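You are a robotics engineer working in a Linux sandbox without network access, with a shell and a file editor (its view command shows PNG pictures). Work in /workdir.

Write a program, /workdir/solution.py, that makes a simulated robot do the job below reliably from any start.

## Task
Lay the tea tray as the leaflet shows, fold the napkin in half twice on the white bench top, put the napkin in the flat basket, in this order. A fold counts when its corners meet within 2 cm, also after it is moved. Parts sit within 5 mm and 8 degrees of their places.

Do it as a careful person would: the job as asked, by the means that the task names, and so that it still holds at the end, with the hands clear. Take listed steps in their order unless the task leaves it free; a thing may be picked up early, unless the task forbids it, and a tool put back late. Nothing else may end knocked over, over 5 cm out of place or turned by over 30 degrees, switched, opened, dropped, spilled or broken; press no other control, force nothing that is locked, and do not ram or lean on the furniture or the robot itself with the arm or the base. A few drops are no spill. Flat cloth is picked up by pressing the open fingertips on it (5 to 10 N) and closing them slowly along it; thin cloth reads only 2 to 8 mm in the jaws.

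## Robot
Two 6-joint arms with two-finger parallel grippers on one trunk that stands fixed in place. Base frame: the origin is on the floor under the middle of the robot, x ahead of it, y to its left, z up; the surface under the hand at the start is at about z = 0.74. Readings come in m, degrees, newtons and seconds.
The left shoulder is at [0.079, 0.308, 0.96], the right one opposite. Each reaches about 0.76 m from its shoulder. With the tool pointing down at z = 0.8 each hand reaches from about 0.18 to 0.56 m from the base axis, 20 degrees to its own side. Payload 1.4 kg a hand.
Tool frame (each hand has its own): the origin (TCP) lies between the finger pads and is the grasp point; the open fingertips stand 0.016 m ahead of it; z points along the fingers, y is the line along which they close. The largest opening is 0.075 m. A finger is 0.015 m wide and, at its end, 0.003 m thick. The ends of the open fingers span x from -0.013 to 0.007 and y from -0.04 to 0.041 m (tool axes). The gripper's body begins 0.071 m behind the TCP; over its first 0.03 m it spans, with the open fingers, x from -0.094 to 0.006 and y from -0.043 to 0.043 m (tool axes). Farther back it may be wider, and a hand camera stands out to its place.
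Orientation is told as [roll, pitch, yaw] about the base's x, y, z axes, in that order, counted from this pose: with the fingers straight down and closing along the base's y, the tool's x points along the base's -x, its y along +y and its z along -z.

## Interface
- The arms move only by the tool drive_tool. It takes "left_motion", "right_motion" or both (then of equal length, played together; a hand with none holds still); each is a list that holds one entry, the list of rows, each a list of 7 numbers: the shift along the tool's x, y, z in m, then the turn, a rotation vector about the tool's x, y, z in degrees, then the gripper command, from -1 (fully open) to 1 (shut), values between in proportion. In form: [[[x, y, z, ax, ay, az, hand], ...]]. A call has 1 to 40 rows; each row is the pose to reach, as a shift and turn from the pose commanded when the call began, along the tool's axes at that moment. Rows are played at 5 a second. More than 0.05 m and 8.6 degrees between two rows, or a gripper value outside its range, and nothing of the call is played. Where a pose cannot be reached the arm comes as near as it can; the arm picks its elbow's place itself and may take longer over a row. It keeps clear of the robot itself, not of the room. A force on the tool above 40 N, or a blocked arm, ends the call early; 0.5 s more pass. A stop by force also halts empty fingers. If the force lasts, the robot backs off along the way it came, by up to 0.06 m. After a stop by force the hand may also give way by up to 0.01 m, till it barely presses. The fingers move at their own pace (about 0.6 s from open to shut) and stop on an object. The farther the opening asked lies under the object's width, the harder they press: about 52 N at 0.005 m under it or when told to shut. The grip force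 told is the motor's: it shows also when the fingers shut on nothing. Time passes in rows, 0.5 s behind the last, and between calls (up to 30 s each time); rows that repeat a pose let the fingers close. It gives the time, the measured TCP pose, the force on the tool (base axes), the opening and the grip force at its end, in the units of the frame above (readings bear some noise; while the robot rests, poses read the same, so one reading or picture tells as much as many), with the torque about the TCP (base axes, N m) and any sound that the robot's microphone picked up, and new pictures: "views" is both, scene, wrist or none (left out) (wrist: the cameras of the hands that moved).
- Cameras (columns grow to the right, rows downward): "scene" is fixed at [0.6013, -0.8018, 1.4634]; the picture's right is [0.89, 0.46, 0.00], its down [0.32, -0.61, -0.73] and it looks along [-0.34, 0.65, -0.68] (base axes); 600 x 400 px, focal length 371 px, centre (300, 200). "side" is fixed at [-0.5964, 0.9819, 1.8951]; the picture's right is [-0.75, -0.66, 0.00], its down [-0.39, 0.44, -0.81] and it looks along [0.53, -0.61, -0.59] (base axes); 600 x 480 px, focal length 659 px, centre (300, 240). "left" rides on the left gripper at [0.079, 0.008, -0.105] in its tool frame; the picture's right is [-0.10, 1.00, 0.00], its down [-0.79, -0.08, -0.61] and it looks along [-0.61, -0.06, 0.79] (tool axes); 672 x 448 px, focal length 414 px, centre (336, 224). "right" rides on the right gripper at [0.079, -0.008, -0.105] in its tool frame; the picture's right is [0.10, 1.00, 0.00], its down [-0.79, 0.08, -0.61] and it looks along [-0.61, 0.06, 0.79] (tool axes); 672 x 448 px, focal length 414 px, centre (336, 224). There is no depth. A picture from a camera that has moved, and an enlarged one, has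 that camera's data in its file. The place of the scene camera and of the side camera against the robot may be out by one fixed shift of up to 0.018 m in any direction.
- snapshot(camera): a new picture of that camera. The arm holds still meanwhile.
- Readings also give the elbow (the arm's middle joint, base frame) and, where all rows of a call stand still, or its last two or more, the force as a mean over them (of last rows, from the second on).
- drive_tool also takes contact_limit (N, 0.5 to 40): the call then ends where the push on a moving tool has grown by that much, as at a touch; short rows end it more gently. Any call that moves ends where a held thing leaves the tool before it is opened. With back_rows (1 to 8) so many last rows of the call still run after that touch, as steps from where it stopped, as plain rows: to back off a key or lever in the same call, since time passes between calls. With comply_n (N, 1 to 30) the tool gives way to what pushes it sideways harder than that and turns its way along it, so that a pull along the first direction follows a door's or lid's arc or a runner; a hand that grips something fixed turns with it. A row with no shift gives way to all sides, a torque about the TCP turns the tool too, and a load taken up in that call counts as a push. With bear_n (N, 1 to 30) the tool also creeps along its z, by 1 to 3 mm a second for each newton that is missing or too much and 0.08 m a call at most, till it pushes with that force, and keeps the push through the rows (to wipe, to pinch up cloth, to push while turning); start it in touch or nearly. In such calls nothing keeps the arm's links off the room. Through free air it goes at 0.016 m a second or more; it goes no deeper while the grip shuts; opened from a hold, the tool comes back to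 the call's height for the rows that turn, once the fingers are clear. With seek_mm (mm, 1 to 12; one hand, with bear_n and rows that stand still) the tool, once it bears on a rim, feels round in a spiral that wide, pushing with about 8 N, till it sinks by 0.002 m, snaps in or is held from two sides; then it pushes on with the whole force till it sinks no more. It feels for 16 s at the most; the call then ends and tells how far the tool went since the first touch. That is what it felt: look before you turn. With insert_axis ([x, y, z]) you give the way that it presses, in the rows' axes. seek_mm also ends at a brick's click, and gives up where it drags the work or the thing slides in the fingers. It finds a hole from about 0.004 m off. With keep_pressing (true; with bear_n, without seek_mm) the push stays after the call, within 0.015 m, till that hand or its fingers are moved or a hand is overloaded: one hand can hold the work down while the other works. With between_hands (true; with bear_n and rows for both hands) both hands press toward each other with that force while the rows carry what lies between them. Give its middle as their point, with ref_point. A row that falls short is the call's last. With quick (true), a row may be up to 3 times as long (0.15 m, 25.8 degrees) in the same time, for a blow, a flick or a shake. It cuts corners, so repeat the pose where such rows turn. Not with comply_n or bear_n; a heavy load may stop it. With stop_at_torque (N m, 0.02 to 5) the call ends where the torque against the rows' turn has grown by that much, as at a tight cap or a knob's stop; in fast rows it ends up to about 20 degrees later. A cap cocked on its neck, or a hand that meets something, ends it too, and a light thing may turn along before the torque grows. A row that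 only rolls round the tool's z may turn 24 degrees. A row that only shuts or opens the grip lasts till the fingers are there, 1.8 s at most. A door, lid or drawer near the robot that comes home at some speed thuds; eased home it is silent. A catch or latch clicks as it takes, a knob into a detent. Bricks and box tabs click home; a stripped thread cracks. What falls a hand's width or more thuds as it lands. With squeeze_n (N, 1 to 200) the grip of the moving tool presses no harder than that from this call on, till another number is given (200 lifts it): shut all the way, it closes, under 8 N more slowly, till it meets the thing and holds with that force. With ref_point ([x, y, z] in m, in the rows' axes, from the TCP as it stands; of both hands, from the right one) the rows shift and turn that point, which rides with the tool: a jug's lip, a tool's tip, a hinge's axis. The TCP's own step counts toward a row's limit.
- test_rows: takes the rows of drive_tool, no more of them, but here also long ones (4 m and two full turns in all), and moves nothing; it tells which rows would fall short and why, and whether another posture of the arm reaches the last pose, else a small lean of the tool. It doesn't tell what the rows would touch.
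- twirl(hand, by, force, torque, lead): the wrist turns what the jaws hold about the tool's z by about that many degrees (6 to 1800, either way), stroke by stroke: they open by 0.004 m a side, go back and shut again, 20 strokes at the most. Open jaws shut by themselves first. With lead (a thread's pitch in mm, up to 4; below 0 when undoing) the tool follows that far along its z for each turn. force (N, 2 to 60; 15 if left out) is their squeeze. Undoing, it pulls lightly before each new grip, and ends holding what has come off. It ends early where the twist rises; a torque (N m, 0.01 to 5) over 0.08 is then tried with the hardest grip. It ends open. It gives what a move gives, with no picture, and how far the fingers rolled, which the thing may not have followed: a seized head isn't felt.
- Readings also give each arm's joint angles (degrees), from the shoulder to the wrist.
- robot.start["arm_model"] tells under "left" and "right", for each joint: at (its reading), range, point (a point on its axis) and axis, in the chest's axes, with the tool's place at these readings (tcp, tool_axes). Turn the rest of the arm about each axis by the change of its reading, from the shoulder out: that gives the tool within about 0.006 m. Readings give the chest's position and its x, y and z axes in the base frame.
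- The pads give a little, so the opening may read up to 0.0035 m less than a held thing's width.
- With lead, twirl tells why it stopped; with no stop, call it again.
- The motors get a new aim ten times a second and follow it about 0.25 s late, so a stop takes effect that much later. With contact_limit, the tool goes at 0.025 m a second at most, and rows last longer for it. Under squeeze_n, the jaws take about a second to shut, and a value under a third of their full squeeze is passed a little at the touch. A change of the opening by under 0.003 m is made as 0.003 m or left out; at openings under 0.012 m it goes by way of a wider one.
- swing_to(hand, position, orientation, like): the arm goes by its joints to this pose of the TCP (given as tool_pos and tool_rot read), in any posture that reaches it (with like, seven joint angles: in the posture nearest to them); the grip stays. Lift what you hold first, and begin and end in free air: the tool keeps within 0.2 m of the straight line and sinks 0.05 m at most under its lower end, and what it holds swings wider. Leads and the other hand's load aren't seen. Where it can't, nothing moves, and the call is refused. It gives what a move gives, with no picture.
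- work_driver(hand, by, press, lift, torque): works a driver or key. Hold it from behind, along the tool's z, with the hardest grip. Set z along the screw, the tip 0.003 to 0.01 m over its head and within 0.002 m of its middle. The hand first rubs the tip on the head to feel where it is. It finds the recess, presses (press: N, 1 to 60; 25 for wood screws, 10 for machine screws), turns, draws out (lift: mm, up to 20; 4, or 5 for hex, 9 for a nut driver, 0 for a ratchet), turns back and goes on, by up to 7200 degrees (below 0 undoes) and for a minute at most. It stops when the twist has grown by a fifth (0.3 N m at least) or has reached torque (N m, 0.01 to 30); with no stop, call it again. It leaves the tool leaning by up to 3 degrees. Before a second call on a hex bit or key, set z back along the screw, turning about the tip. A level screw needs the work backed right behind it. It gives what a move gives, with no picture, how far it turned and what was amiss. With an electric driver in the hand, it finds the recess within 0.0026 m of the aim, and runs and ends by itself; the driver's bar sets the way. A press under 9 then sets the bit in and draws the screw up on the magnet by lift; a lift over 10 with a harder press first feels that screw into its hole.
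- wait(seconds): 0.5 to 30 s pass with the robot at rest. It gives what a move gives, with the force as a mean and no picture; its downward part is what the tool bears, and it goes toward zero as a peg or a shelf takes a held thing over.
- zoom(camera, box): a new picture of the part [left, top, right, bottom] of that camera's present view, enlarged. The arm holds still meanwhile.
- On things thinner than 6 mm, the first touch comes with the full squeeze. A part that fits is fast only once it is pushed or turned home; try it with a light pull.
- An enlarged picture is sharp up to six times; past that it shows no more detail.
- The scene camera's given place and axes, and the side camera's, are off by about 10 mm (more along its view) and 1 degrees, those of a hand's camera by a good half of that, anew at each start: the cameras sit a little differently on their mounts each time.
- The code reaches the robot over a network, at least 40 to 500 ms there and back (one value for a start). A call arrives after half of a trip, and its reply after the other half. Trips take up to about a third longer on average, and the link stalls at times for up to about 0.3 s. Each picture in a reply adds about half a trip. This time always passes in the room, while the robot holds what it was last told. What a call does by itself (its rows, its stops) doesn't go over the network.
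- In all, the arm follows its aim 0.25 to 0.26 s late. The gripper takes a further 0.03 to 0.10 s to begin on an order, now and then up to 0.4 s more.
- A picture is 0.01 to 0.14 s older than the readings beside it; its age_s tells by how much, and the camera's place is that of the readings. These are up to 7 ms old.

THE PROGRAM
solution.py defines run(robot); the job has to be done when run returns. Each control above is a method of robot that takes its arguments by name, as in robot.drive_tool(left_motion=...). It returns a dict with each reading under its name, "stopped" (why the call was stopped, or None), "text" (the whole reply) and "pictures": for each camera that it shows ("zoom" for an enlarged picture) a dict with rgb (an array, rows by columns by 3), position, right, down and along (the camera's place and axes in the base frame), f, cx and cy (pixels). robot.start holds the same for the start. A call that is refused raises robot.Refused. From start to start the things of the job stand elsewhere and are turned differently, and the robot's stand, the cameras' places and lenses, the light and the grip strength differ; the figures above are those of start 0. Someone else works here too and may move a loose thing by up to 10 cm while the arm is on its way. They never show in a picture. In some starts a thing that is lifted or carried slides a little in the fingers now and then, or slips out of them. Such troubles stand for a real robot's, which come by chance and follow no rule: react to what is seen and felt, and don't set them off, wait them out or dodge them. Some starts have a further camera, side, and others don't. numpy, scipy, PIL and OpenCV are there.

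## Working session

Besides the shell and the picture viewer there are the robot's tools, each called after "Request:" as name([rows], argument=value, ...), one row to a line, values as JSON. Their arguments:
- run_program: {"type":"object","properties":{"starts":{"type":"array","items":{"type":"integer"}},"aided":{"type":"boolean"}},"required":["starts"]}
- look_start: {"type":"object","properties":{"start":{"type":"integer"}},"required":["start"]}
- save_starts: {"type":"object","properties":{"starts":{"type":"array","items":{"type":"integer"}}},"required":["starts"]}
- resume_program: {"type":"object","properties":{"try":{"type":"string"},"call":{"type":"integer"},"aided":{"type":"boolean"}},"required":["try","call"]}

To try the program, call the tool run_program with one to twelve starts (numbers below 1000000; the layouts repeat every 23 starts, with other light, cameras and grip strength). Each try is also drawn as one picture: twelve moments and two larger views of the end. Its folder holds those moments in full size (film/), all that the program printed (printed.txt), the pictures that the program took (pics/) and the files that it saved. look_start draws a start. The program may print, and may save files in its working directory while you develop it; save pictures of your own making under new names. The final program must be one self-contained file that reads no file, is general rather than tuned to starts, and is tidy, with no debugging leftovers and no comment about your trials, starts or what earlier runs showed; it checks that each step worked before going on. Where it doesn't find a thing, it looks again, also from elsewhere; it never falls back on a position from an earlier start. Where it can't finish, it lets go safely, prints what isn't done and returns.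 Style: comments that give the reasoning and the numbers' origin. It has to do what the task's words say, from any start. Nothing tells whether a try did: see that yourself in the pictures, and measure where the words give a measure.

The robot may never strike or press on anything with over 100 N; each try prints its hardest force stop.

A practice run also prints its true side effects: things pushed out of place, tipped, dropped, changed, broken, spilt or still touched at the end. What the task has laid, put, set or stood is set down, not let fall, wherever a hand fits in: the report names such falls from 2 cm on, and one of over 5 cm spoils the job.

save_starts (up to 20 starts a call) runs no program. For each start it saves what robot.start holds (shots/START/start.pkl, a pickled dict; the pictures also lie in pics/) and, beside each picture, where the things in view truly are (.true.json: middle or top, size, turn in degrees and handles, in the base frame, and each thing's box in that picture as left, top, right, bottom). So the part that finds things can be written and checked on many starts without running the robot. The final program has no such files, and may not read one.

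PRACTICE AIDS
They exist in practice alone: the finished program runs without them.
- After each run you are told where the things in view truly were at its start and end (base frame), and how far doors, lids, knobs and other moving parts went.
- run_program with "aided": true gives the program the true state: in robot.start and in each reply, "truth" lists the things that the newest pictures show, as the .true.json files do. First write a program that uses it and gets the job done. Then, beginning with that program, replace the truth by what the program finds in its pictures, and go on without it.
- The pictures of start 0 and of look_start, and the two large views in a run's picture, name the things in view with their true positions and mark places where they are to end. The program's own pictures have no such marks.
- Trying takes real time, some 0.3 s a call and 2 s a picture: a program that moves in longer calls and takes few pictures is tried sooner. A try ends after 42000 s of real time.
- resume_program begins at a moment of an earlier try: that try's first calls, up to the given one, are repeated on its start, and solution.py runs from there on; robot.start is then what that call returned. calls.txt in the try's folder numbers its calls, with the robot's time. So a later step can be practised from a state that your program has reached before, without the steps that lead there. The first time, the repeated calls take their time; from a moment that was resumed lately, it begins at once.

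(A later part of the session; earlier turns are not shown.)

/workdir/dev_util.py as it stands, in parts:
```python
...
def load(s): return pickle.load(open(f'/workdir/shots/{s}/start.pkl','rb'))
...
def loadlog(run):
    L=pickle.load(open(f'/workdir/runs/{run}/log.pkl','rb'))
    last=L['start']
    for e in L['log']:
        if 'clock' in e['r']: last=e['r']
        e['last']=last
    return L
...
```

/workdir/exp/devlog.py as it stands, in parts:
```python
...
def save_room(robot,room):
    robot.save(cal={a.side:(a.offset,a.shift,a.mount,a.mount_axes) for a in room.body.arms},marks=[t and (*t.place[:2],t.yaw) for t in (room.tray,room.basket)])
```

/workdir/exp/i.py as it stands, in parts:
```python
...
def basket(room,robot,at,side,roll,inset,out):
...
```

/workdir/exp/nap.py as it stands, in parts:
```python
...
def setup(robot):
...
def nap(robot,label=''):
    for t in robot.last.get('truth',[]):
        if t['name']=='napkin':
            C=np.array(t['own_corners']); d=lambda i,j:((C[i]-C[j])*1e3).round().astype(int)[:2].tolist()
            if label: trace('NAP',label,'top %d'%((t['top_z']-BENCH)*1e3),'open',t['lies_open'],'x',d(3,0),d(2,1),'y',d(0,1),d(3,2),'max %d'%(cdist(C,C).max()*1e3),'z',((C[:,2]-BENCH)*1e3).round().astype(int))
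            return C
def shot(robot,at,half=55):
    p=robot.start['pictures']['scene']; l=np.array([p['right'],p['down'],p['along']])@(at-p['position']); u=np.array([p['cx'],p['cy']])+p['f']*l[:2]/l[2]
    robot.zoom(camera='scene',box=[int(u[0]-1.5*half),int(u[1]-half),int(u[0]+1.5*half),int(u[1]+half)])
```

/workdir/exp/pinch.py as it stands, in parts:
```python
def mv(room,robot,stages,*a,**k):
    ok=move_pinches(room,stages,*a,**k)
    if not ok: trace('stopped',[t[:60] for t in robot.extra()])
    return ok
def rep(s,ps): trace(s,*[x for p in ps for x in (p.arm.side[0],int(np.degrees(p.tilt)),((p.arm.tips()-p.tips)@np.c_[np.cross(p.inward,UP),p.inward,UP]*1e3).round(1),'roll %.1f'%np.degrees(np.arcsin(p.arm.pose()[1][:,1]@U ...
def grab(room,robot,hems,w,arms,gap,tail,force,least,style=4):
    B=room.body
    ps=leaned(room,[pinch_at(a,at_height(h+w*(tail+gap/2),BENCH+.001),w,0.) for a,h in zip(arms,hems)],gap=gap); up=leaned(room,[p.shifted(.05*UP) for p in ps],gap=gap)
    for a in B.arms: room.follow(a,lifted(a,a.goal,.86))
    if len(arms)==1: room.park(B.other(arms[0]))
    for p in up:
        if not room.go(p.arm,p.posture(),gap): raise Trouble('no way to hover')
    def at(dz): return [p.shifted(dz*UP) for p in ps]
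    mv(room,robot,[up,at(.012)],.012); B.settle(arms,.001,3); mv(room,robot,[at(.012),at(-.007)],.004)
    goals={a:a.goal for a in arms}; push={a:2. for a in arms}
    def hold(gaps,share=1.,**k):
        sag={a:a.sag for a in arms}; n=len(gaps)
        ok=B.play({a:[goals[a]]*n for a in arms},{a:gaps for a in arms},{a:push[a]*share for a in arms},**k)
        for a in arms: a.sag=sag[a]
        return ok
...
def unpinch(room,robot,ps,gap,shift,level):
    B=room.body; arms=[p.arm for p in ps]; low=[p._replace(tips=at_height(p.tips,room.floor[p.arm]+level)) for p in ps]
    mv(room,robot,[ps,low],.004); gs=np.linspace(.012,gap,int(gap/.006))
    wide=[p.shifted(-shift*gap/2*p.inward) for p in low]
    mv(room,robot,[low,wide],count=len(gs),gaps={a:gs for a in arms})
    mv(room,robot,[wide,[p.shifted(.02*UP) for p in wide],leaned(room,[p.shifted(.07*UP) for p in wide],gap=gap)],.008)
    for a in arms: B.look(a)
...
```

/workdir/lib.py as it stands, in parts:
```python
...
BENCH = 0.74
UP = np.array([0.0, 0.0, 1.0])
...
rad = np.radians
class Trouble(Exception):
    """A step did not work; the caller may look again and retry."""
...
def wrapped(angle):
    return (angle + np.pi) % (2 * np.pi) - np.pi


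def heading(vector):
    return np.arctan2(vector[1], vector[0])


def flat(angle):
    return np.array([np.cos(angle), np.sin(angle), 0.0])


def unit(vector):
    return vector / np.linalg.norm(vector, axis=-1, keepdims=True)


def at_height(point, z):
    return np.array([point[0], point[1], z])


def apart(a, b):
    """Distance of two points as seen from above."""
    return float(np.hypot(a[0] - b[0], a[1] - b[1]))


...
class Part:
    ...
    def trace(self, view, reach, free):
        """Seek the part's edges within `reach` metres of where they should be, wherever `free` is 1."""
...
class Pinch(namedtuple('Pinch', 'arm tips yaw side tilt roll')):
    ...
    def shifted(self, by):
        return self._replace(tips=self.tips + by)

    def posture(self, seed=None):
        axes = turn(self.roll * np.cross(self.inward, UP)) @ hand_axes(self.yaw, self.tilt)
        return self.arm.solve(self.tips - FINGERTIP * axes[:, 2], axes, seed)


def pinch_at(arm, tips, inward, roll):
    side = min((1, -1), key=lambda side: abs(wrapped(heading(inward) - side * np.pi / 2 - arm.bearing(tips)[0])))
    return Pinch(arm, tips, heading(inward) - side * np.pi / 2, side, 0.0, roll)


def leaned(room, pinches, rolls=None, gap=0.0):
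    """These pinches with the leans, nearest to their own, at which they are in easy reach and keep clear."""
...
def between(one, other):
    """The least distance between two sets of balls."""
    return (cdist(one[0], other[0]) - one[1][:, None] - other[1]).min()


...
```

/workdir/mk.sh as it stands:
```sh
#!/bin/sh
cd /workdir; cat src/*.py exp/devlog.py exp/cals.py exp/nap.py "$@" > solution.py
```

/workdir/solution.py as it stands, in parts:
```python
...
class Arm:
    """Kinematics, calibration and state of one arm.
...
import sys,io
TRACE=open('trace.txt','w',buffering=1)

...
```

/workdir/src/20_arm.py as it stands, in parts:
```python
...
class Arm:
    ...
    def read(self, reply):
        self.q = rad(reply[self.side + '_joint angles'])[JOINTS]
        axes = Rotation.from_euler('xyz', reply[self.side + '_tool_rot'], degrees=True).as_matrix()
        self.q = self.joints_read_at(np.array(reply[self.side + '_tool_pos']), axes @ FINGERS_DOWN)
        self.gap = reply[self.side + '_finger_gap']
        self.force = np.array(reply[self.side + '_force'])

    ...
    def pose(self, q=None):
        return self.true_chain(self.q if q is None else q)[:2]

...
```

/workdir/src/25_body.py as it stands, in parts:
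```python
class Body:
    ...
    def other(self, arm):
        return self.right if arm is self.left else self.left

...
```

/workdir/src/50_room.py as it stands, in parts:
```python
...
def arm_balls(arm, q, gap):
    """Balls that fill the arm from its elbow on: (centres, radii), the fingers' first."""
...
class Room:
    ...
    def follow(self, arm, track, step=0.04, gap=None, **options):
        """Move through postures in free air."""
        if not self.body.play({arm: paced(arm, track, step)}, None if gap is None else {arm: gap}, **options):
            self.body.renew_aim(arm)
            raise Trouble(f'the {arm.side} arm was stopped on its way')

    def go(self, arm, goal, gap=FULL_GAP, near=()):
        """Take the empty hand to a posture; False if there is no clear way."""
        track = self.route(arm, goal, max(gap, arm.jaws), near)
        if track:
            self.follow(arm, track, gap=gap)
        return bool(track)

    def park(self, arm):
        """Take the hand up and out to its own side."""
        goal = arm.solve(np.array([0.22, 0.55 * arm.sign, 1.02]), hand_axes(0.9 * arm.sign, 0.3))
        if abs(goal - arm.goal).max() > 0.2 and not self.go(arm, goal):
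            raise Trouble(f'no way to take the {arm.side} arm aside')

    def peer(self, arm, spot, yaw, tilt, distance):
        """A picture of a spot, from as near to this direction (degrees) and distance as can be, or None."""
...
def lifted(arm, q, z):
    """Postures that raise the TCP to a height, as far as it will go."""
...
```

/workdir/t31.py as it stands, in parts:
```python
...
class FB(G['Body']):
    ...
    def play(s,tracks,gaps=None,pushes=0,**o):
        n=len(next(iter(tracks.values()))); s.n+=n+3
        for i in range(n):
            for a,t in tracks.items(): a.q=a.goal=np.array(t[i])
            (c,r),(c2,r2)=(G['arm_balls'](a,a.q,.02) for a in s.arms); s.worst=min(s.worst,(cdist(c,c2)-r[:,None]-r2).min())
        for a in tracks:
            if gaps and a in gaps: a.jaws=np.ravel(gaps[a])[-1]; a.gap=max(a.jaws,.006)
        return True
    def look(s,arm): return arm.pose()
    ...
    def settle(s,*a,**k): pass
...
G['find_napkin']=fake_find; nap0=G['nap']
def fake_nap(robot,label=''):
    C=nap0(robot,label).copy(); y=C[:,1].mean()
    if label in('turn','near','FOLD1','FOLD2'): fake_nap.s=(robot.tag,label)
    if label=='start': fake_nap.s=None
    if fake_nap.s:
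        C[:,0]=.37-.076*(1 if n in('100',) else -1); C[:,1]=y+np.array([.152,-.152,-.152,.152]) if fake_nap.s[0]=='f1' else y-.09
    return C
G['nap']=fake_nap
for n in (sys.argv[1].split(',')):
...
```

View /workdir/v/a.png

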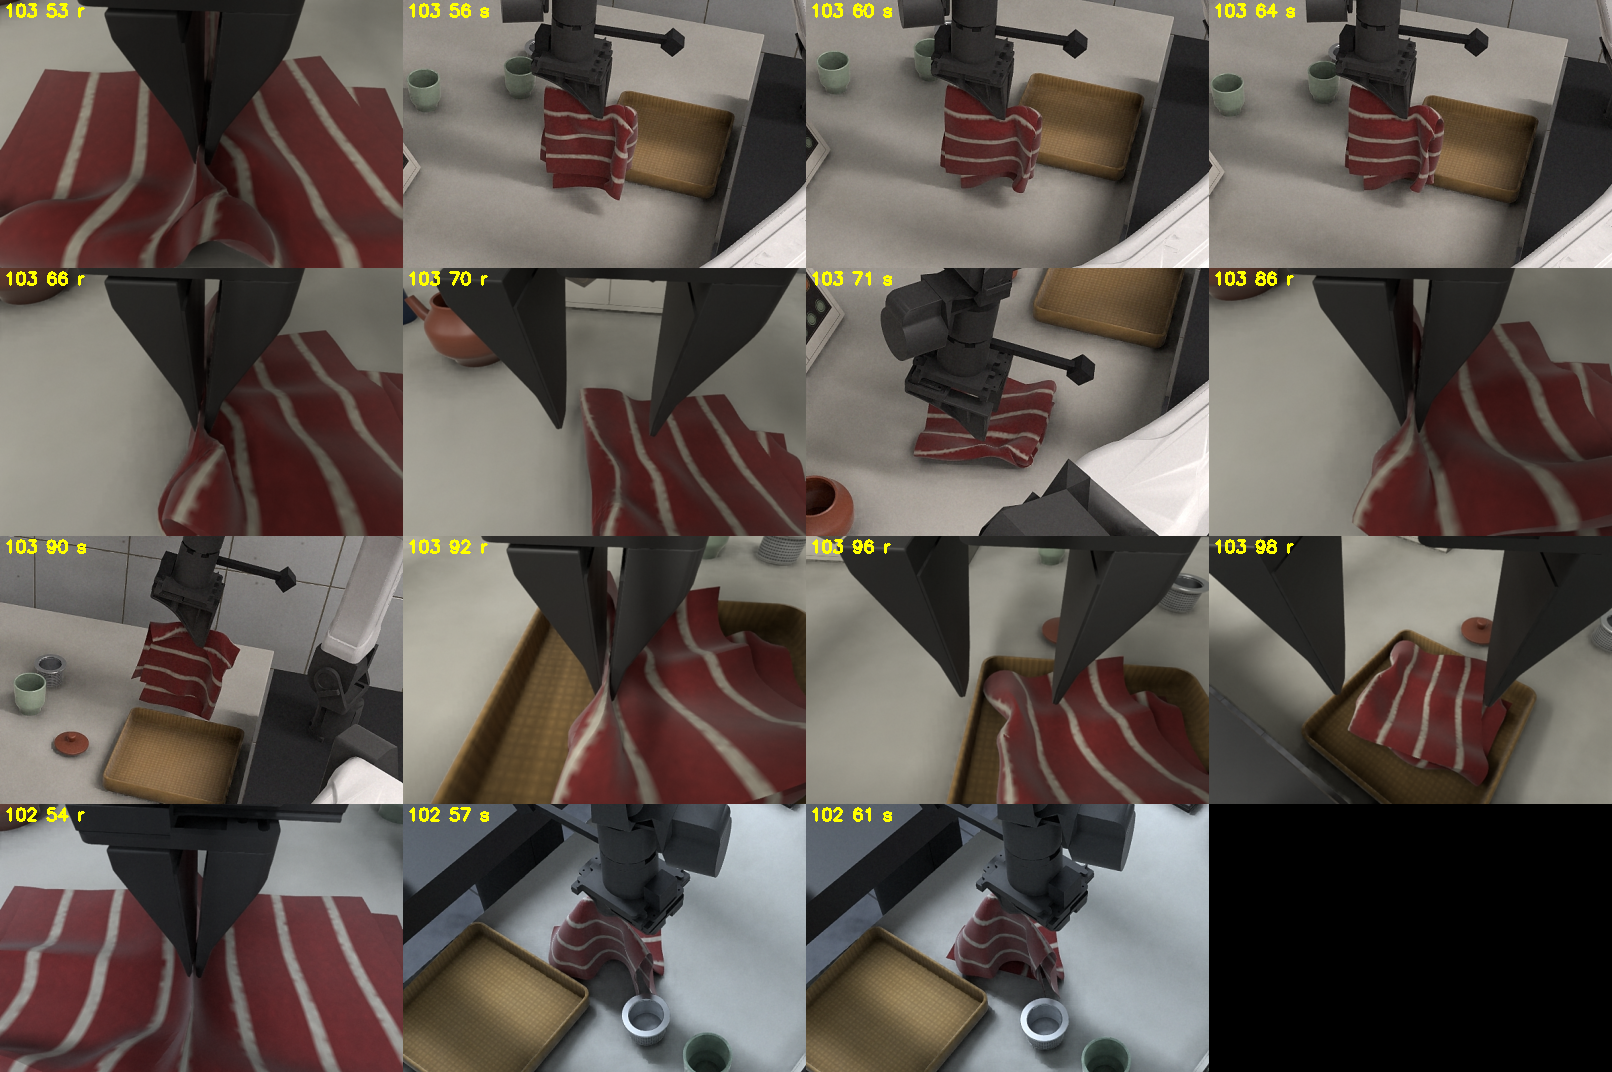

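```bash
cd /workdir && cat > t40.py <<'E'
import sys
from dev_util import *
for spec in sys.argv[1:]:
    run,rng=spec.split(':'); lo,hi=map(int,rng.split('-')); L=loadlog(run); C0=None; print(run)
    for e in L['log']:
        t=[t for t in e['r'].get('truth',[]) if t['name']=='napkin']
        if t and lo<=e['n']<=hi:
            C=np.array(t[0]['own_corners'])*1e3
            if C0 is None: C0=C
            print(' ',e['n'],e['call'][:5],(C-C0).round().astype(int)[:,:2].tolist(),'top',int(t[0]['top_z']*1e3-740),'gap',e['r'].get('right_finger_gap'),'f',e['r'].get('right_force',[0]*3)[2])
E
python3 t40.py 024_start100:46-51 024_start102:48-53 024_start103:47-52 023_start111:41-46 023_start107:38-46 023_start107:55-59
```

```text
024_start100
  46 drive [[0, 0], [0, 0], [0, 0], [0, 0]] top 17 gap 0.0549 f 6.4
  47 drive [[0, 0], [0, 0], [0, 0], [0, 0]] top 17 gap 0.0549 f 8.9
  48 drive [[3, -19], [1, 18], [3, 2], [2, -4]] top 33 gap 0.002 f 8.3
  49 drive [[3, -19], [1, 18], [3, 2], [2, -4]] top 33 gap 0.0018 f 10.4
  50 drive [[3, -19], [1, 18], [3, 2], [2, -4]] top 33 gap 0.0018 f 3.3
  51 drive [[3, -19], [1, 15], [3, -1], [2, -4]] top 30 gap 0.0016 f -3.0
024_start102
  48 drive [[0, 0], [0, 0], [0, 0], [0, 0]] top 19 gap 0.0555 f 6.3
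  49 drive [[0, 0], [0, 0], [0, 0], [0, 0]] top 19 gap 0.0555 f 10.2
  50 drive [[-4, -2], [-2, 7], [6, 29], [-9, -15]] top 22 gap 0.0018 f 10.8
  51 drive [[-4, -2], [-2, 7], [6, 29], [-9, -15]] top 22 gap 0.0018 f 10.3
  52 drive [[-4, -2], [-2, 7], [6, 29], [-9, -15]] top 22 gap 0.0018 f 5.2
  53 drive [[-3, -1], [-2, 7], [6, 29], [-8, -14]] top 30 gap 0.0018 f -2.2
024_start103
  47 drive [[0, 0], [0, 0], [0, 0], [0, 0]] top 22 gap 0.0749 f 5.8
  48 drive [[0, 0], [0, 0], [0, 0], [0, 0]] top 22 gap 0.0749 f 9.4
  49 drive [[0, -23], [6, 22], [6, 36], [0, -29]] top 51 gap 0.0121 f 10.2
  50 drive [[0, -22], [11, 23], [25, 60], [0, -31]] top 50 gap 0.0023 f 9.6
  51 drive [[0, -22], [11, 23], [25, 60], [0, -31]] top 50 gap 0.0023 f 4.6
  52 drive [[0, -22], [11, 24], [25, 60], [0, -31]] top 59 gap 0.0023 f -1.8
023_start111
  41 drive [[0, 0], [0, 0], [0, 0], [0, 0]] top 31 gap 0.0749 f 6.9
  42 drive [[0, 0], [0, 0], [0, 0], [0, 0]] top 31 gap 0.0749 f 8.8
  43 drive [[-1, -32], [0, 23], [0, 22], [2, -22]] top 32 gap 0.0142 f 9.1
  44 drive [[-4, -31], [-4, 32], [1, 24], [1, -20]] top 29 gap 0.0024 f 9.8
  45 drive [[-4, -31], [-4, 32], [1, 24], [1, -20]] top 29 gap 0.0024 f 4.9
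  46 drive [[-5, -32], [-4, 34], [1, 26], [0, -20]] top 34 gap 0.0024 f -2.3
023_start107
  38 drive [[0, 0], [0, 0], [0, 0], [0, 0]] top 18 gap 0.0546 f 5.0
  39 drive [[0, 0], [0, 0], [0, 0], [0, 0]] top 18 gap 0.0545 f 9.8
  40 drive [[-51, 7], [-9, 15], [-10, 20], [-50, 0]] top 33 gap 0.0019 f 8.6
  41 drive [[-51, 7], [-9, 15], [-10, 20], [-50, 0]] top 33 gap 0.0019 f 2.1
  42 drive [[-56, 6], [-9, 16], [-10, 21], [-55, -1]] top 42 gap 0.0019 f -2.1
  43 snaps [[-56, 6], [-9, 16], [-10, 21], [-55, -1]] top 42 gap None f 0
  44 drive [[-62, 8], [-8, 17], [-10, 22], [-60, 1]] top 35 gap 0.0019 f 1.4
  45 drive [[-54, 15], [-7, 18], [-9, 22], [-53, 10]] top 39 gap 0.0552 f 1.1
  46 drive [[-54, 15], [-7, 18], [-9, 22], [-53, 9]] top 39 gap 0.0552 f -3.1
023_start107
  55 drive [[0, 0], [0, 0], [0, 0], [0, 0]] top 33 gap 0.0552 f 7.2
  56 drive [[0, 0], [0, 0], [0, 0], [0, 0]] top 32 gap 0.0552 f 9.8
  57 drive [[-44, -9], [-35, 5], [-39, 6], [-38, -8]] top 37 gap 0.0026 f 9.3
  58 drive [[-44, -9], [-35, 5], [-39, 6], [-38, -8]] top 37 gap 0.0026 f 5.4
  59 drive [[-48, -12], [-36, 4], [-43, 6], [-42, -11]] top 45 gap 0.0026 f -2.9
```

```bash
cd /workdir
cat > exp/o.py <<'E'
def grab2(room,robot,ps,gap=.055,force=8):
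    B=room.body; arms=[p.arm for p in ps]; up=[p.shifted(.05*UP) for p in ps]
    for a in B.arms: room.follow(a,lifted(a,a.goal,.86))
    if len(arms)==1: room.park(B.other(arms[0]))
    for p in up:
        if p.posture() is None or not room.go(p.arm,p.posture(),gap): raise Trouble('no way to hover')
    def at(dz): return [p.shifted(dz*UP) for p in ps]
    mv(room,robot,[up,at(.012)],.012); B.settle(arms,.001,3); mv(room,robot,[at(.012),at(-.007)],.004)
    goals={a:a.goal for a in arms}; push={a:2. for a in arms}
    def hold(gaps,share=1.,**k):
        sag={a:a.sag for a in arms}; n=len(gaps)
        ok=B.play({a:[goals[a]]*n for a in arms},{a:gaps for a in arms},{a:push[a]*share for a in arms},**k)
        for a in arms: a.sag=sag[a]
        return ok
    now=gap
    for _ in range(5):
        hold([now]*4,np.array([.4,.8,1,1]),squeeze_n=200)
        for _ in range(2):
            if all(abs(a.force[2]-force-2)<2 for a in arms): break
            for a in arms: push[a]=np.clip(push[a]+force+2-a.force[2],0,20)
            hold([now]*3)
        if hold([0],squeeze_n=30) and hold([0,0],squeeze_n=200): break
        now=max(a.gap for a in arms); rep('halt',ps)
    rep('shut',ps); hold([0]*3,np.array([.6,.3,0])); room.floor={a:a.tips()[2]-.001 for a in arms}
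    mv(room,robot,[at(-.007),at(.012)],.004); trace('up',[a.gap for a in arms])
    return at(.012)
def along(room,ps,mid,marks,w,floor=0.):
    """rigid moves of the hands' middle to mid + a*w at height z"""
    m=np.mean([p.tips for p in ps],axis=0)
    return [[p._replace(tips=at_height(p.tips-m+mid+a*w,room.floor[p.arm]+z+floor)) for p in ps] for a,z in marks]
def lay_marks(L): return [(L+.034,L+.014),(L+.019,L+.004),(L-.006,L-.006),(L-.041,L-.034),(.025,.045),(.01,.018),(0,.01)]
def book(room,ps,mid,a,angle,roll,delta,z):
    out=[]
    for p in ps:
        s=p.arm.sign; yaw=-s*(np.pi/2-angle); share=np.interp(angle,[0,rad(55)],[0,1])
        tips=mid+s*np.array([0,a*np.cos(angle)+delta/2*np.sin(angle),0])
        out.append(p._replace(tips=at_height(tips,room.floor[p.arm]+z),yaw=yaw,roll=s*p.side*roll*share))
    return out
def space(st): return round(1e3*min(between(*(arm_balls(p.arm,p.posture(),0.) for p in ps)) for ps in st))
def let_go(room,robot,p,level,gap=.03):
    low=p._replace(tips=at_height(p.tips,room.floor[p.arm]+level)); gs=np.linspace(.012,gap,4)
    axes=p.arm.pose(low.posture())[1]; out=axes[:,1]*np.sign(axes[1,1]); wide=low.shifted(at_height(out*gap/2,max(0,-out[2])*gap/2*0+abs(out[2])*gap/2))
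    mv(room,robot,[[p],[low]],.004); mv(room,robot,[[low],[wide]],count=4,gaps={p.arm:gs})
    mv(room,robot,[[wide],[wide.shifted(-.025*axes[:,2]+[0,.008,0])],[wide.shifted(-.07*axes[:,2]+[0,.03,.02])]],.008)
def run(robot):
    robot,room,n=setup(robot); B=room.body; L=.133
    d,inset,tilts,roll,delta,(gap,tail)={'100':(-1,76,(16,16),38,10,(55,-5)),'102':(-1,60,(16,16),38,14,(65,-10)),'103':(1,76,(24,24),40,6,(55,4)),'111':(-1,68,(16,24),40,10,(45,-10))}[n]
    inset,delta,gap,tail=np.array([inset,delta,gap,tail])/1e3; X,Y=flat(0),flat(np.pi/2)
    try:
        robot.tag='f1'; C=nap(robot,'start'); w=unit(at_height((C[[3,2]]-C[[0,1]]).mean(0),0)); v=unit(at_height((C[[0,3]]-C[[1,2]]).mean(0),0))
        spots=C[[0,3]].mean(0)-inset*v,C[[1,2]].mean(0)+inset*v; a=apart(*spots)/2; y=C[:,1].mean()
        ps=[pinch_at(arm,at_height(s,BENCH+.001),w,0.)._replace(tilt=rad(t)) for arm,s,t in zip(B.arms,spots,tilts)]; trace('space',space([ps]))
        ps=grab2(room,robot,ps); B.look(B.left); B.look(B.right)
        up=[p.shifted((L+.002)*UP) for p in ps]; end=np.array([.37+d*.1,y,0]); flat_=book(room,ps,end,a,0,0,0,L+.014)
        st=along(room,flat_,end,lay_marks(L),-d*X); mv(room,robot,[ps,up,st[0]],.014); nap(robot,'hang'); shot(robot,at_height(st[0][0].tips,BENCH+.07)-a*Y,60)
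        mv(room,robot,st,.012); C=nap(robot,'FOLD1'); shot(robot,C.mean(0)+.07*d*X)
        robot.tag='f2'; end2=np.array([.36,y+.07,0]); start=end2-(L+.034)*Y; here=np.array([.37,y,0])
        up=along(room,flat_,end,[(0,.01),(.05,.06),(.1,L+.014)],-d*X)
        bk=[book(room,ps,here+(start-here)*t/90*.5,a,rad(t),rad(roll),delta,L+.014) for t in range(0,91,10)]; trace('space',space(bk))
        mv(room,robot,up+bk[:6],.014); nap(robot,'half'); shot(robot,at_height(here,BENCH+.07),60)
        st=along(room,bk[-1],end2,lay_marks(L),-Y); trace('space',space(st))
        mv(room,robot,bk[5:]+st[:1],.012); nap(robot,'book'); shot(robot,at_height(start,BENCH+.07),60); B.look(B.left)
        mv(room,robot,st,.012); nap(robot,'laid'); B.look(B.right)
        l,r=st[-1]; let_go(room,robot,l,.008); nap(robot,'left off'); B.look(B.right); room.park(B.left)
        r2=r._replace(roll=0.,tips=r.tips+delta*Y); mv(room,robot,[[r],[r2]],.004); nap(robot,'drawn'); let_go(room,robot,r2,.008); C=nap(robot,'FOLD2'); B.look(B.right)
        shot(robot,C.mean(0)+[.07,.07,0]); room.peer(B.right,C.mean(0)+[.07,.07,0],40,0,.28)
        robot.tag='b'; w=-X; hem=np.array([C[:,0].mean()+.148,C[:,1].mean()+.074,0])
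        ps=leaned(room,[pinch_at(B.right,at_height(hem+w*(tail+gap/2),BENCH+.001),w,0.)],gap=gap); ps=grab2(room,robot,ps,gap); nap(robot,'pinched'); B.look(B.right)
        b=room.basket; w=max((s*b.axes[:,i] for s in(1,-1) for i in(0,1)),key=lambda v:v@w); L=.152-(gap+tail)*.7; end=at_height(b.place,BENCH)+(.072-L)*w
        p=ps[0]; q=p._replace(yaw=p.yaw+wrapped(heading(w)-heading(p.inward)))
        st=along(room,[q],end,[(L+.005,L+.05),(L+.005,L+.012),(L-.02,L-.004),(L-.05,L-.035),(.012,.025),(0,.012)],w,.006)
        mv(room,robot,[[p],[p.shifted(.05*UP-.03*X)],[p.shifted((L+.045)*UP-.09*X)],st[0]],.014); nap(robot,'hang'); shot(robot,st[0][0].tips-.07*UP,60)
        mv(room,robot,st,.012); nap(robot,'laid'); B.look(B.right); unpinch(room,robot,st[-1],.03,1,.014); nap(robot,'BASKET')
        room.peer(B.right,room.basket.place,30,0,.3)
    except Trouble as e: print('GAVE UP',robot.tag,e); trace('GAVE UP',e)
    except Exception:
        import traceback; trace(traceback.format_exc()); print('CRASH')
    finally: save_room(robot,room)
E
python3 - <<'E'
s=open('/workdir/t31.py').read()
i=s.index('def fake_nap'); j=s.index("G['nap']=fake_nap")
s=s[:i]+'''def fake_nap(robot,label=''):
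    C=nap0(robot,label).copy(); y=C[:,1].mean()
    if label=='FOLD2': C[:,0]=.285; C[:,1]=y-.07
    return C
'''+s[j:]
open('/workdir/t31.py','w').write(s)
E
./mk.sh exp/pinch.py exp/o.py; python3 t31.py 100,102,103,111 v 2>&1 | grep -v -e NAP -e shut -e ' up' | cut -c1-200 | tail -40
```

```text
TypeError: unsupported operand type(s) for +: 'NoneType' and 'float'

0 space 37
0 Traceback (most recent call last):
  File "<string>", line 2053, in run
  File "<string>", line 2033, in space
  File "<string>", line 2033, in <genexpr>
  File "<string>", line 2033, in <genexpr>
  File "<string>", line 1068, in arm_balls
  File "<string>", line 165, in true_chain
TypeError: unsupported operand type(s) for +: 'NoneType' and 'float'

0 space 54
0 Traceback (most recent call last):
  File "<string>", line 2053, in run
  File "<string>", line 2033, in space
  File "<string>", line 2033, in <genexpr>
  File "<string>", line 2033, in <genexpr>
  File "<string>", line 1068, in arm_balls
  File "<string>", line 165, in true_chain
TypeError: unsupported operand type(s) for +: 'NoneType' and 'float'

0 space 52
0 Traceback (most recent call last):
  File "<string>", line 2053, in run
  File "<string>", line 2033, in space
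  File "<string>", line 2033, in <genexpr>
  File "<string>", line 2033, in <genexpr>
  File "<string>", line 1068, in arm_balls
  File "<string>", line 165, in true_chain
TypeError: unsupported operand type(s) for +: 'NoneType' and 'float'

100 CRASH
 rows 146 arms apart -0.018
102 CRASH
 rows 144 arms apart 0.017
103 CRASH
 rows 146 arms apart 0.046
111 CRASH
 rows 142 arms apart 0.034
```

```bash
cd /workdir && cat > t41.py <<'E'
import sys; from fake import *
exec(open('solution.py').read().replace("open('trace.txt','w',buffering=1)","None"))
st=load(8); arms=Arm(st,'left'),Arm(st,'right')
print(np.degrees(arms[0].low).round(),np.degrees(arms[0].high).round())
class room: floor={a:BENCH for a in arms}
for tilt in (16,24,32):
  for x in (.30,.36,.42):
    ps=[pinch_at(a,np.array([x,a.sign*.076,BENCH]),flat(0),0.)._replace(tilt=rad(tilt)) for a in arms]
    out=[]
    for t in (0,20,40,60,90):
        bk=book(room,ps,np.array([x,0,0]),.076,rad(t),rad(38),.01,.147); qs=[p.posture() for p in bk]
        out.append('--' if any(q is None for q in qs) else '%d %s'%(1e3*between(*(arm_balls(p.arm,q,0) for p,q in zip(bk,qs))),np.degrees(qs[0]).round().astype(int)[2:].tolist()))
    print(tilt,x,out)
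E
python3 t41.py
```

```text
[-146.  -86.   22.  -86.    4. -116.] [170. 116. 172.  86. 176. 116.]
16 0.3 ['-10 [110, 49, 78, -47]', '-55 [118, 37, 97, -23]', '-61 [111, 42, 119, 2]', '-63 [88, 67, 130, 31]', '--']
16 0.36 ['0 [97, 53, 77, -53]', '-43 [109, 37, 95, -30]', '-61 [104, 39, 117, -6]', '-61 [80, 64, 131, 21]', '--']
16 0.42 ['8 [80, 59, 77, -58]', '-33 [96, 40, 93, -36]', '-61 [93, 39, 115, -13]', '-67 [68, 64, 131, 13]', '--']
24 0.3 ['47 [116, 42, 72, -49]', '0 [127, 27, 93, -25]', '-49 [121, 30, 120, -1]', '-81 [99, 55, 134, 27]', '--']
24 0.36 ['55 [103, 47, 70, -55]', '11 [117, 27, 90, -32]', '-63 [115, 26, 116, -11]', '-70 [93, 50, 134, 16]', '--']
24 0.42 ['55 [87, 53, 69, -60]', '13 [105, 30, 87, -38]', '-74 [105, 26, 113, -17]', '-65 [84, 47, 133, 7]', '--']
32 0.3 ['85 [122, 36, 64, -51]', '46 [135, 18, 88, -28]', '-81 [131, 18, 119, -6]', '-65 [109, 42, 138, 22]', '--']
32 0.36 ['85 [109, 41, 62, -57]', '46 [125, 18, 84, -34]', '-67 [125, 13, 114, -15]', '-82 [105, 34, 136, 10]', '--']
32 0.42 ['85 [93, 47, 61, -62]', '46 [113, 20, 80, -39]', '-55 [116, 12, 110, -21]', '-88 [97, 30, 133, 1]', '--']
```

```bash
cd /workdir && sed -i 's/roll=s\*p.side\*roll\*share/roll=-s*p.side*roll*share/' exp/o.py && ./mk.sh exp/pinch.py exp/o.py && python3 t41.py
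```

```text
[-146.  -86.   22.  -86.    4. -116.] [170. 116. 172.  86. 176. 116.]
16 0.3 ['-10 [110, 49, 78, -47]', '21 [103, 54, 70, -31]', '53 [105, 50, 59, -14]', '78 [117, 31, 53, 10]', '5 [132, 7, 72, 49]']
16 0.36 ['0 [97, 53, 77, -53]', '21 [87, 61, 69, -36]', '53 [88, 58, 58, -19]', '78 [101, 39, 51, 5]', '5 [120, 11, 68, 44]']
16 0.42 ['8 [80, 59, 77, -58]', '21 [66, 70, 69, -40]', '53 [66, 68, 58, -23]', '78 [82, 49, 51, 1]', '5 [105, 17, 66, 40]']
24 0.3 ['47 [116, 42, 72, -49]', '55 [112, 45, 65, -31]', '82 [115, 38, 57, -10]', '79 [127, 18, 54, 16]', '4 [138, -1, 81, 53]']
24 0.36 ['55 [103, 47, 70, -55]', '55 [97, 51, 64, -36]', '82 [100, 45, 56, -15]', '79 [113, 24, 52, 11]', '4 [127, 1, 76, 48]']
24 0.42 ['55 [87, 53, 69, -60]', '55 [78, 59, 64, -40]', '82 [80, 54, 55, -19]', '79 [96, 32, 51, 7]', '4 [114, 5, 72, 44]']
32 0.3 ['85 [122, 36, 64, -51]', '89 [120, 35, 60, -30]', '111 [125, 25, 55, -6]', '80 [137, 5, 57, 21]', '3 [144, -8, 91, 57]']
32 0.36 ['85 [109, 41, 62, -57]', '89 [106, 41, 59, -35]', '111 [110, 31, 54, -12]', '80 [123, 10, 54, 16]', '3 [134, -8, 85, 51]']
32 0.42 ['85 [93, 47, 61, -62]', '89 [89, 48, 58, -40]', '111 [93, 39, 52, -15]', '80 [108, 16, 52, 13]', '3 [122, -5, 80, 47]']
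```

```bash
cd /workdir && sed -i "s/'100':(-1,76,(16,16),38,10/'100':(-1,76,(24,24),36,12/; s/'102':(-1,60,(16,16),38,14/'102':(-1,60,(16,24),34,20/; s/'103':(1,76,(24,24),40,6/'103':(1,76,(24,24),38,8/; s/'111':(-1,68,(16,24),40,10/'111':(-1,68,(16,32),34,15/" exp/o.py && ./mk.sh exp/pinch.py exp/o.py; python3 t31.py 100,102,103,111 v 2>&1 | grep -v -e NAP -e shut -e ' up' | cut -c1-200 | tail -30
```

```text
0 space 54
0 space 6
0 space 6
0 space 66
0 space 14
0 space 14
0 space 54
0 space 2
0 space 2
0 space 69
0 space 9
0 space 9
100  rows 500 arms apart -0.003
102  rows 498 arms apart -0.002
103  rows 497 arms apart -0.004
111  rows 496 arms apart -0.002
```

Request:
run_program(starts=[100,102,103,111], aided=true)

```text
start 100: the program ran to its end; ended at 131 s after 68 calls; force stops 0; side effects: none; picture: runs/025_start100/film.png
truly, at the start (base frame, m): tea tray middle [0.321, 0.421, 0.748], turned -77.0 degrees; clay teapot middle [0.54, 0.249, 0.773], turned 10.0 degrees; tea tin middle [0.62, 0.45, 0.774], turned -54.0 degrees; small cup middle [0.296, 0.226, 0.768], turned -7.0 degrees; small cup middle [0.508, -0.215, 0.768], turned -23.0 degrees; small cup middle [0.513, -0.429, 0.768], turned -31.0 degrees; tea strainer middle [0.602, -0.327, 0.758], turned 117.0 degrees; teapot lid middle [0.499, -0.301, 0.753], turned -85.0 degrees; napkin middle [0.384, -0.001, 0.74], its own corners [[0.229, 0.158, 0.742], [0.226, -0.145, 0.741], [0.53, -0.153, 0.741], [0.532, 0.149, 0.741]], 100% lying open; white bench top top [0.528, 0.0, 0.74], turned -90.0 degrees; napkin basket top [0.299, -0.322, 0.744], turned -93.0 degrees; flat basket middle [0.299, -0.322, 0.754], turned -93.0 degrees
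truly, at the end (base frame, m): tea tray middle [0.321, 0.421, 0.748], turned -77.0 degrees; clay teapot middle [0.54, 0.249, 0.773], turned 10.0 degrees; tea tin middle [0.62, 0.45, 0.774], turned -54.0 degrees; small cup middle [0.296, 0.226, 0.768], turned -7.0 degrees; small cup middle [0.508, -0.215, 0.768], turned -23.0 degrees; small cup middle [0.513, -0.429, 0.768], turned -31.0 degrees; tea strainer middle [0.602, -0.327, 0.758], turned 117.0 degrees; teapot lid middle [0.499, -0.301, 0.753], turned -85.0 degrees; napkin middle [0.346, 0.037, 0.754], its own corners [[0.303, 0.011, 0.749], [0.271, -0.001, 0.741], [0.258, -0.04, 0.741], [0.369, 0.056, 0.74]], 25% lying open; white bench top top [0.528, 0.0, 0.74], turned -90.0 degrees; napkin basket top [0.299, -0.322, 0.744], turned -93.0 degrees; flat basket middle [0.299, -0.322, 0.754], turned -93.0 degrees

start 102: the program ran to its end; ended at 124 s after 66 calls; force stops 0; side effects: none; picture: runs/025_start102/film.png
truly, at the start (base frame, m): tea tray middle [0.298, 0.346, 0.748], turned -91.0 degrees; clay teapot middle [0.528, 0.232, 0.773], turned -14.0 degrees; tea tin middle [0.709, 0.344, 0.774], turned 104.0 degrees; small cup middle [0.481, 0.455, 0.768], turned 46.0 degrees; small cup middle [0.549, -0.198, 0.768], turned 107.0 degrees; small cup middle [0.663, -0.268, 0.768], turned 169.0 degrees; tea strainer middle [0.456, -0.194, 0.758], turned 5.0 degrees; teapot lid middle [0.569, -0.456, 0.753], turned -9.0 degrees; napkin middle [0.384, -0.001, 0.74], its own corners [[0.229, 0.158, 0.742], [0.226, -0.145, 0.741], [0.53, -0.153, 0.741], [0.532, 0.149, 0.741]], 100% lying open; white bench top top [0.528, 0.0, 0.74], turned -90.0 degrees; napkin basket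 top [0.29, -0.309, 0.744], turned -86.0 degrees; flat basket middle [0.29, -0.309, 0.754], turned -86.0 degrees
truly, at the end (base frame, m): tea tray middle [0.298, 0.346, 0.748], turned -91.0 degrees; clay teapot middle [0.528, 0.232, 0.773], turned -14.0 degrees; tea tin middle [0.709, 0.344, 0.774], turned 104.0 degrees; small cup middle [0.481, 0.455, 0.768], turned 46.0 degrees; small cup middle [0.549, -0.198, 0.768], turned 107.0 degrees; small cup middle [0.663, -0.268, 0.768], turned 169.0 degrees; tea strainer middle [0.456, -0.194, 0.758], turned 5.0 degrees; teapot lid middle [0.569, -0.456, 0.753], turned -9.0 degrees; napkin middle [0.292, -0.327, 0.755], its own corners [[0.253, -0.357, 0.745], [0.212, -0.379, 0.745], [0.24, -0.388, 0.745], [0.299, -0.38, 0.745]], 25% lying open; white bench top top [0.528, 0.0, 0.74], turned -90.0 degrees; napkin basket top [0.29, -0.309, 0.744], turned -86.0 degrees; flat basket middle [0.29, -0.309, 0.754], turned -86.0 degrees

start 103: the program ran to its end; ended at 132 s after 67 calls; force stops 0; side effects: none; picture: runs/025_start103/film.png
truly, at the start (base frame, m): tea tray middle [0.373, 0.486, 0.748], turned 86.0 degrees; clay teapot middle [0.55, 0.246, 0.773], turned -9.0 degrees; tea tin middle [0.592, 0.383, 0.774], turned -148.0 degrees; small cup middle [0.625, 0.484, 0.768], turned -12.0 degrees; small cup middle [0.697, -0.273, 0.768], turned 96.0 degrees; small cup middle [0.554, -0.358, 0.768], turned 58.0 degrees; tea strainer middle [0.546, -0.449, 0.758], turned 82.0 degrees; teapot lid middle [0.456, -0.282, 0.753], turned -28.0 degrees; napkin middle [0.384, -0.001, 0.74], its own corners [[0.229, 0.158, 0.742], [0.226, -0.145, 0.741], [0.53, -0.153, 0.741],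 [0.532, 0.149, 0.741]], 100% lying open; white bench top top [0.528, 0.0, 0.74], turned -90.0 degrees; napkin basket top [0.283, -0.289, 0.744], turned -91.0 degrees; flat basket middle [0.283, -0.289, 0.754], turned -91.0 degrees
truly, at the end (base frame, m): tea tray middle [0.373, 0.486, 0.748], turned 86.0 degrees; clay teapot middle [0.55, 0.246, 0.773], turned -9.0 degrees; tea tin middle [0.592, 0.383, 0.774], turned -148.0 degrees; small cup middle [0.625, 0.484, 0.768], turned -12.0 degrees; small cup middle [0.697, -0.273, 0.768], turned 96.0 degrees; small cup middle [0.554, -0.358, 0.768], turned 58.0 degrees; tea strainer middle [0.546, -0.449, 0.758], turned 82.0 degrees; teapot lid middle [0.456, -0.282, 0.753], turned -28.0 degrees; napkin middle [0.255, -0.253, 0.76], its own corners [[0.289, -0.114, 0.744], [0.171, -0.248, 0.701], [0.229, -0.36, 0.745], [0.216, -0.316, 0.745]], 35% lying open; white bench top top [0.528, 0.0, 0.74], turned -90.0 degrees; napkin basket top [0.283, -0.289, 0.744], turned -91.0 degrees; flat basket middle [0.283, -0.289, 0.754], turned -91.0 degrees

start 111: the program ran to its end; ended at 127 s after 67 calls; force stops 0; side effects: none; picture: runs/025_start111/film.png
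truly, at the start (base frame, m): tea tray middle [0.363, 0.283, 0.748], turned -90.0 degrees; clay teapot middle [0.565, 0.188, 0.773], turned 3.0 degrees; tea tin middle [0.764, 0.268, 0.774], turned -118.0 degrees; small cup middle [0.487, 0.484, 0.768], turned 100.0 degrees; small cup middle [0.535, -0.304, 0.768], turned -117.0 degrees; small cup middle [0.53, -0.396, 0.768], turned -152.0 degrees; tea strainer middle [0.714, -0.318, 0.758], turned -98.0 degrees; teapot lid middle [0.741, -0.41, 0.753], turned -84.0 degrees; napkin middle [0.45, -0.064, 0.74], its own corners [[0.304, 0.103, 0.742], [0.284, -0.198, 0.741], [0.587, -0.225, 0.741], [0.607, 0.077, 0.741]], 100% lying open; white bench top top [0.578, -0.05, 0.74], turned -90.0 degrees; napkin basket top [0.342, -0.336, 0.744], turned -84.0 degrees; flat basket middle [0.342, -0.336, 0.754], turned -84.0 degrees
truly, at the end (base frame, m): tea tray middle [0.363, 0.283, 0.748], turned -90.0 degrees; clay teapot middle [0.565, 0.188, 0.773], turned 3.0 degrees; tea tin middle [0.764, 0.268, 0.774], turned -118.0 degrees; small cup middle [0.487, 0.484, 0.768], turned 100.0 degrees; small cup middle [0.535, -0.304, 0.768], turned -117.0 degrees; small cup middle [0.53, -0.396, 0.768], turned -152.0 degrees; tea strainer middle [0.714, -0.318, 0.758], turned -98.0 degrees; teapot lid middle [0.741, -0.41, 0.753], turned -84.0 degrees; napkin middle [0.314, -0.303, 0.763], its own corners [[0.298, -0.242, 0.743], [0.302, -0.235, 0.774], [0.364, -0.366, 0.745], [0.354, -0.29, 0.745]], 28% lying open; white bench top top [0.578, -0.05, 0.74], turned -90.0 degrees; napkin basket top [0.342, -0.336, 0.744], turned -84.0 degrees; flat basket middle [0.342, -0.336, 0.754], turned -84.0 degrees
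```

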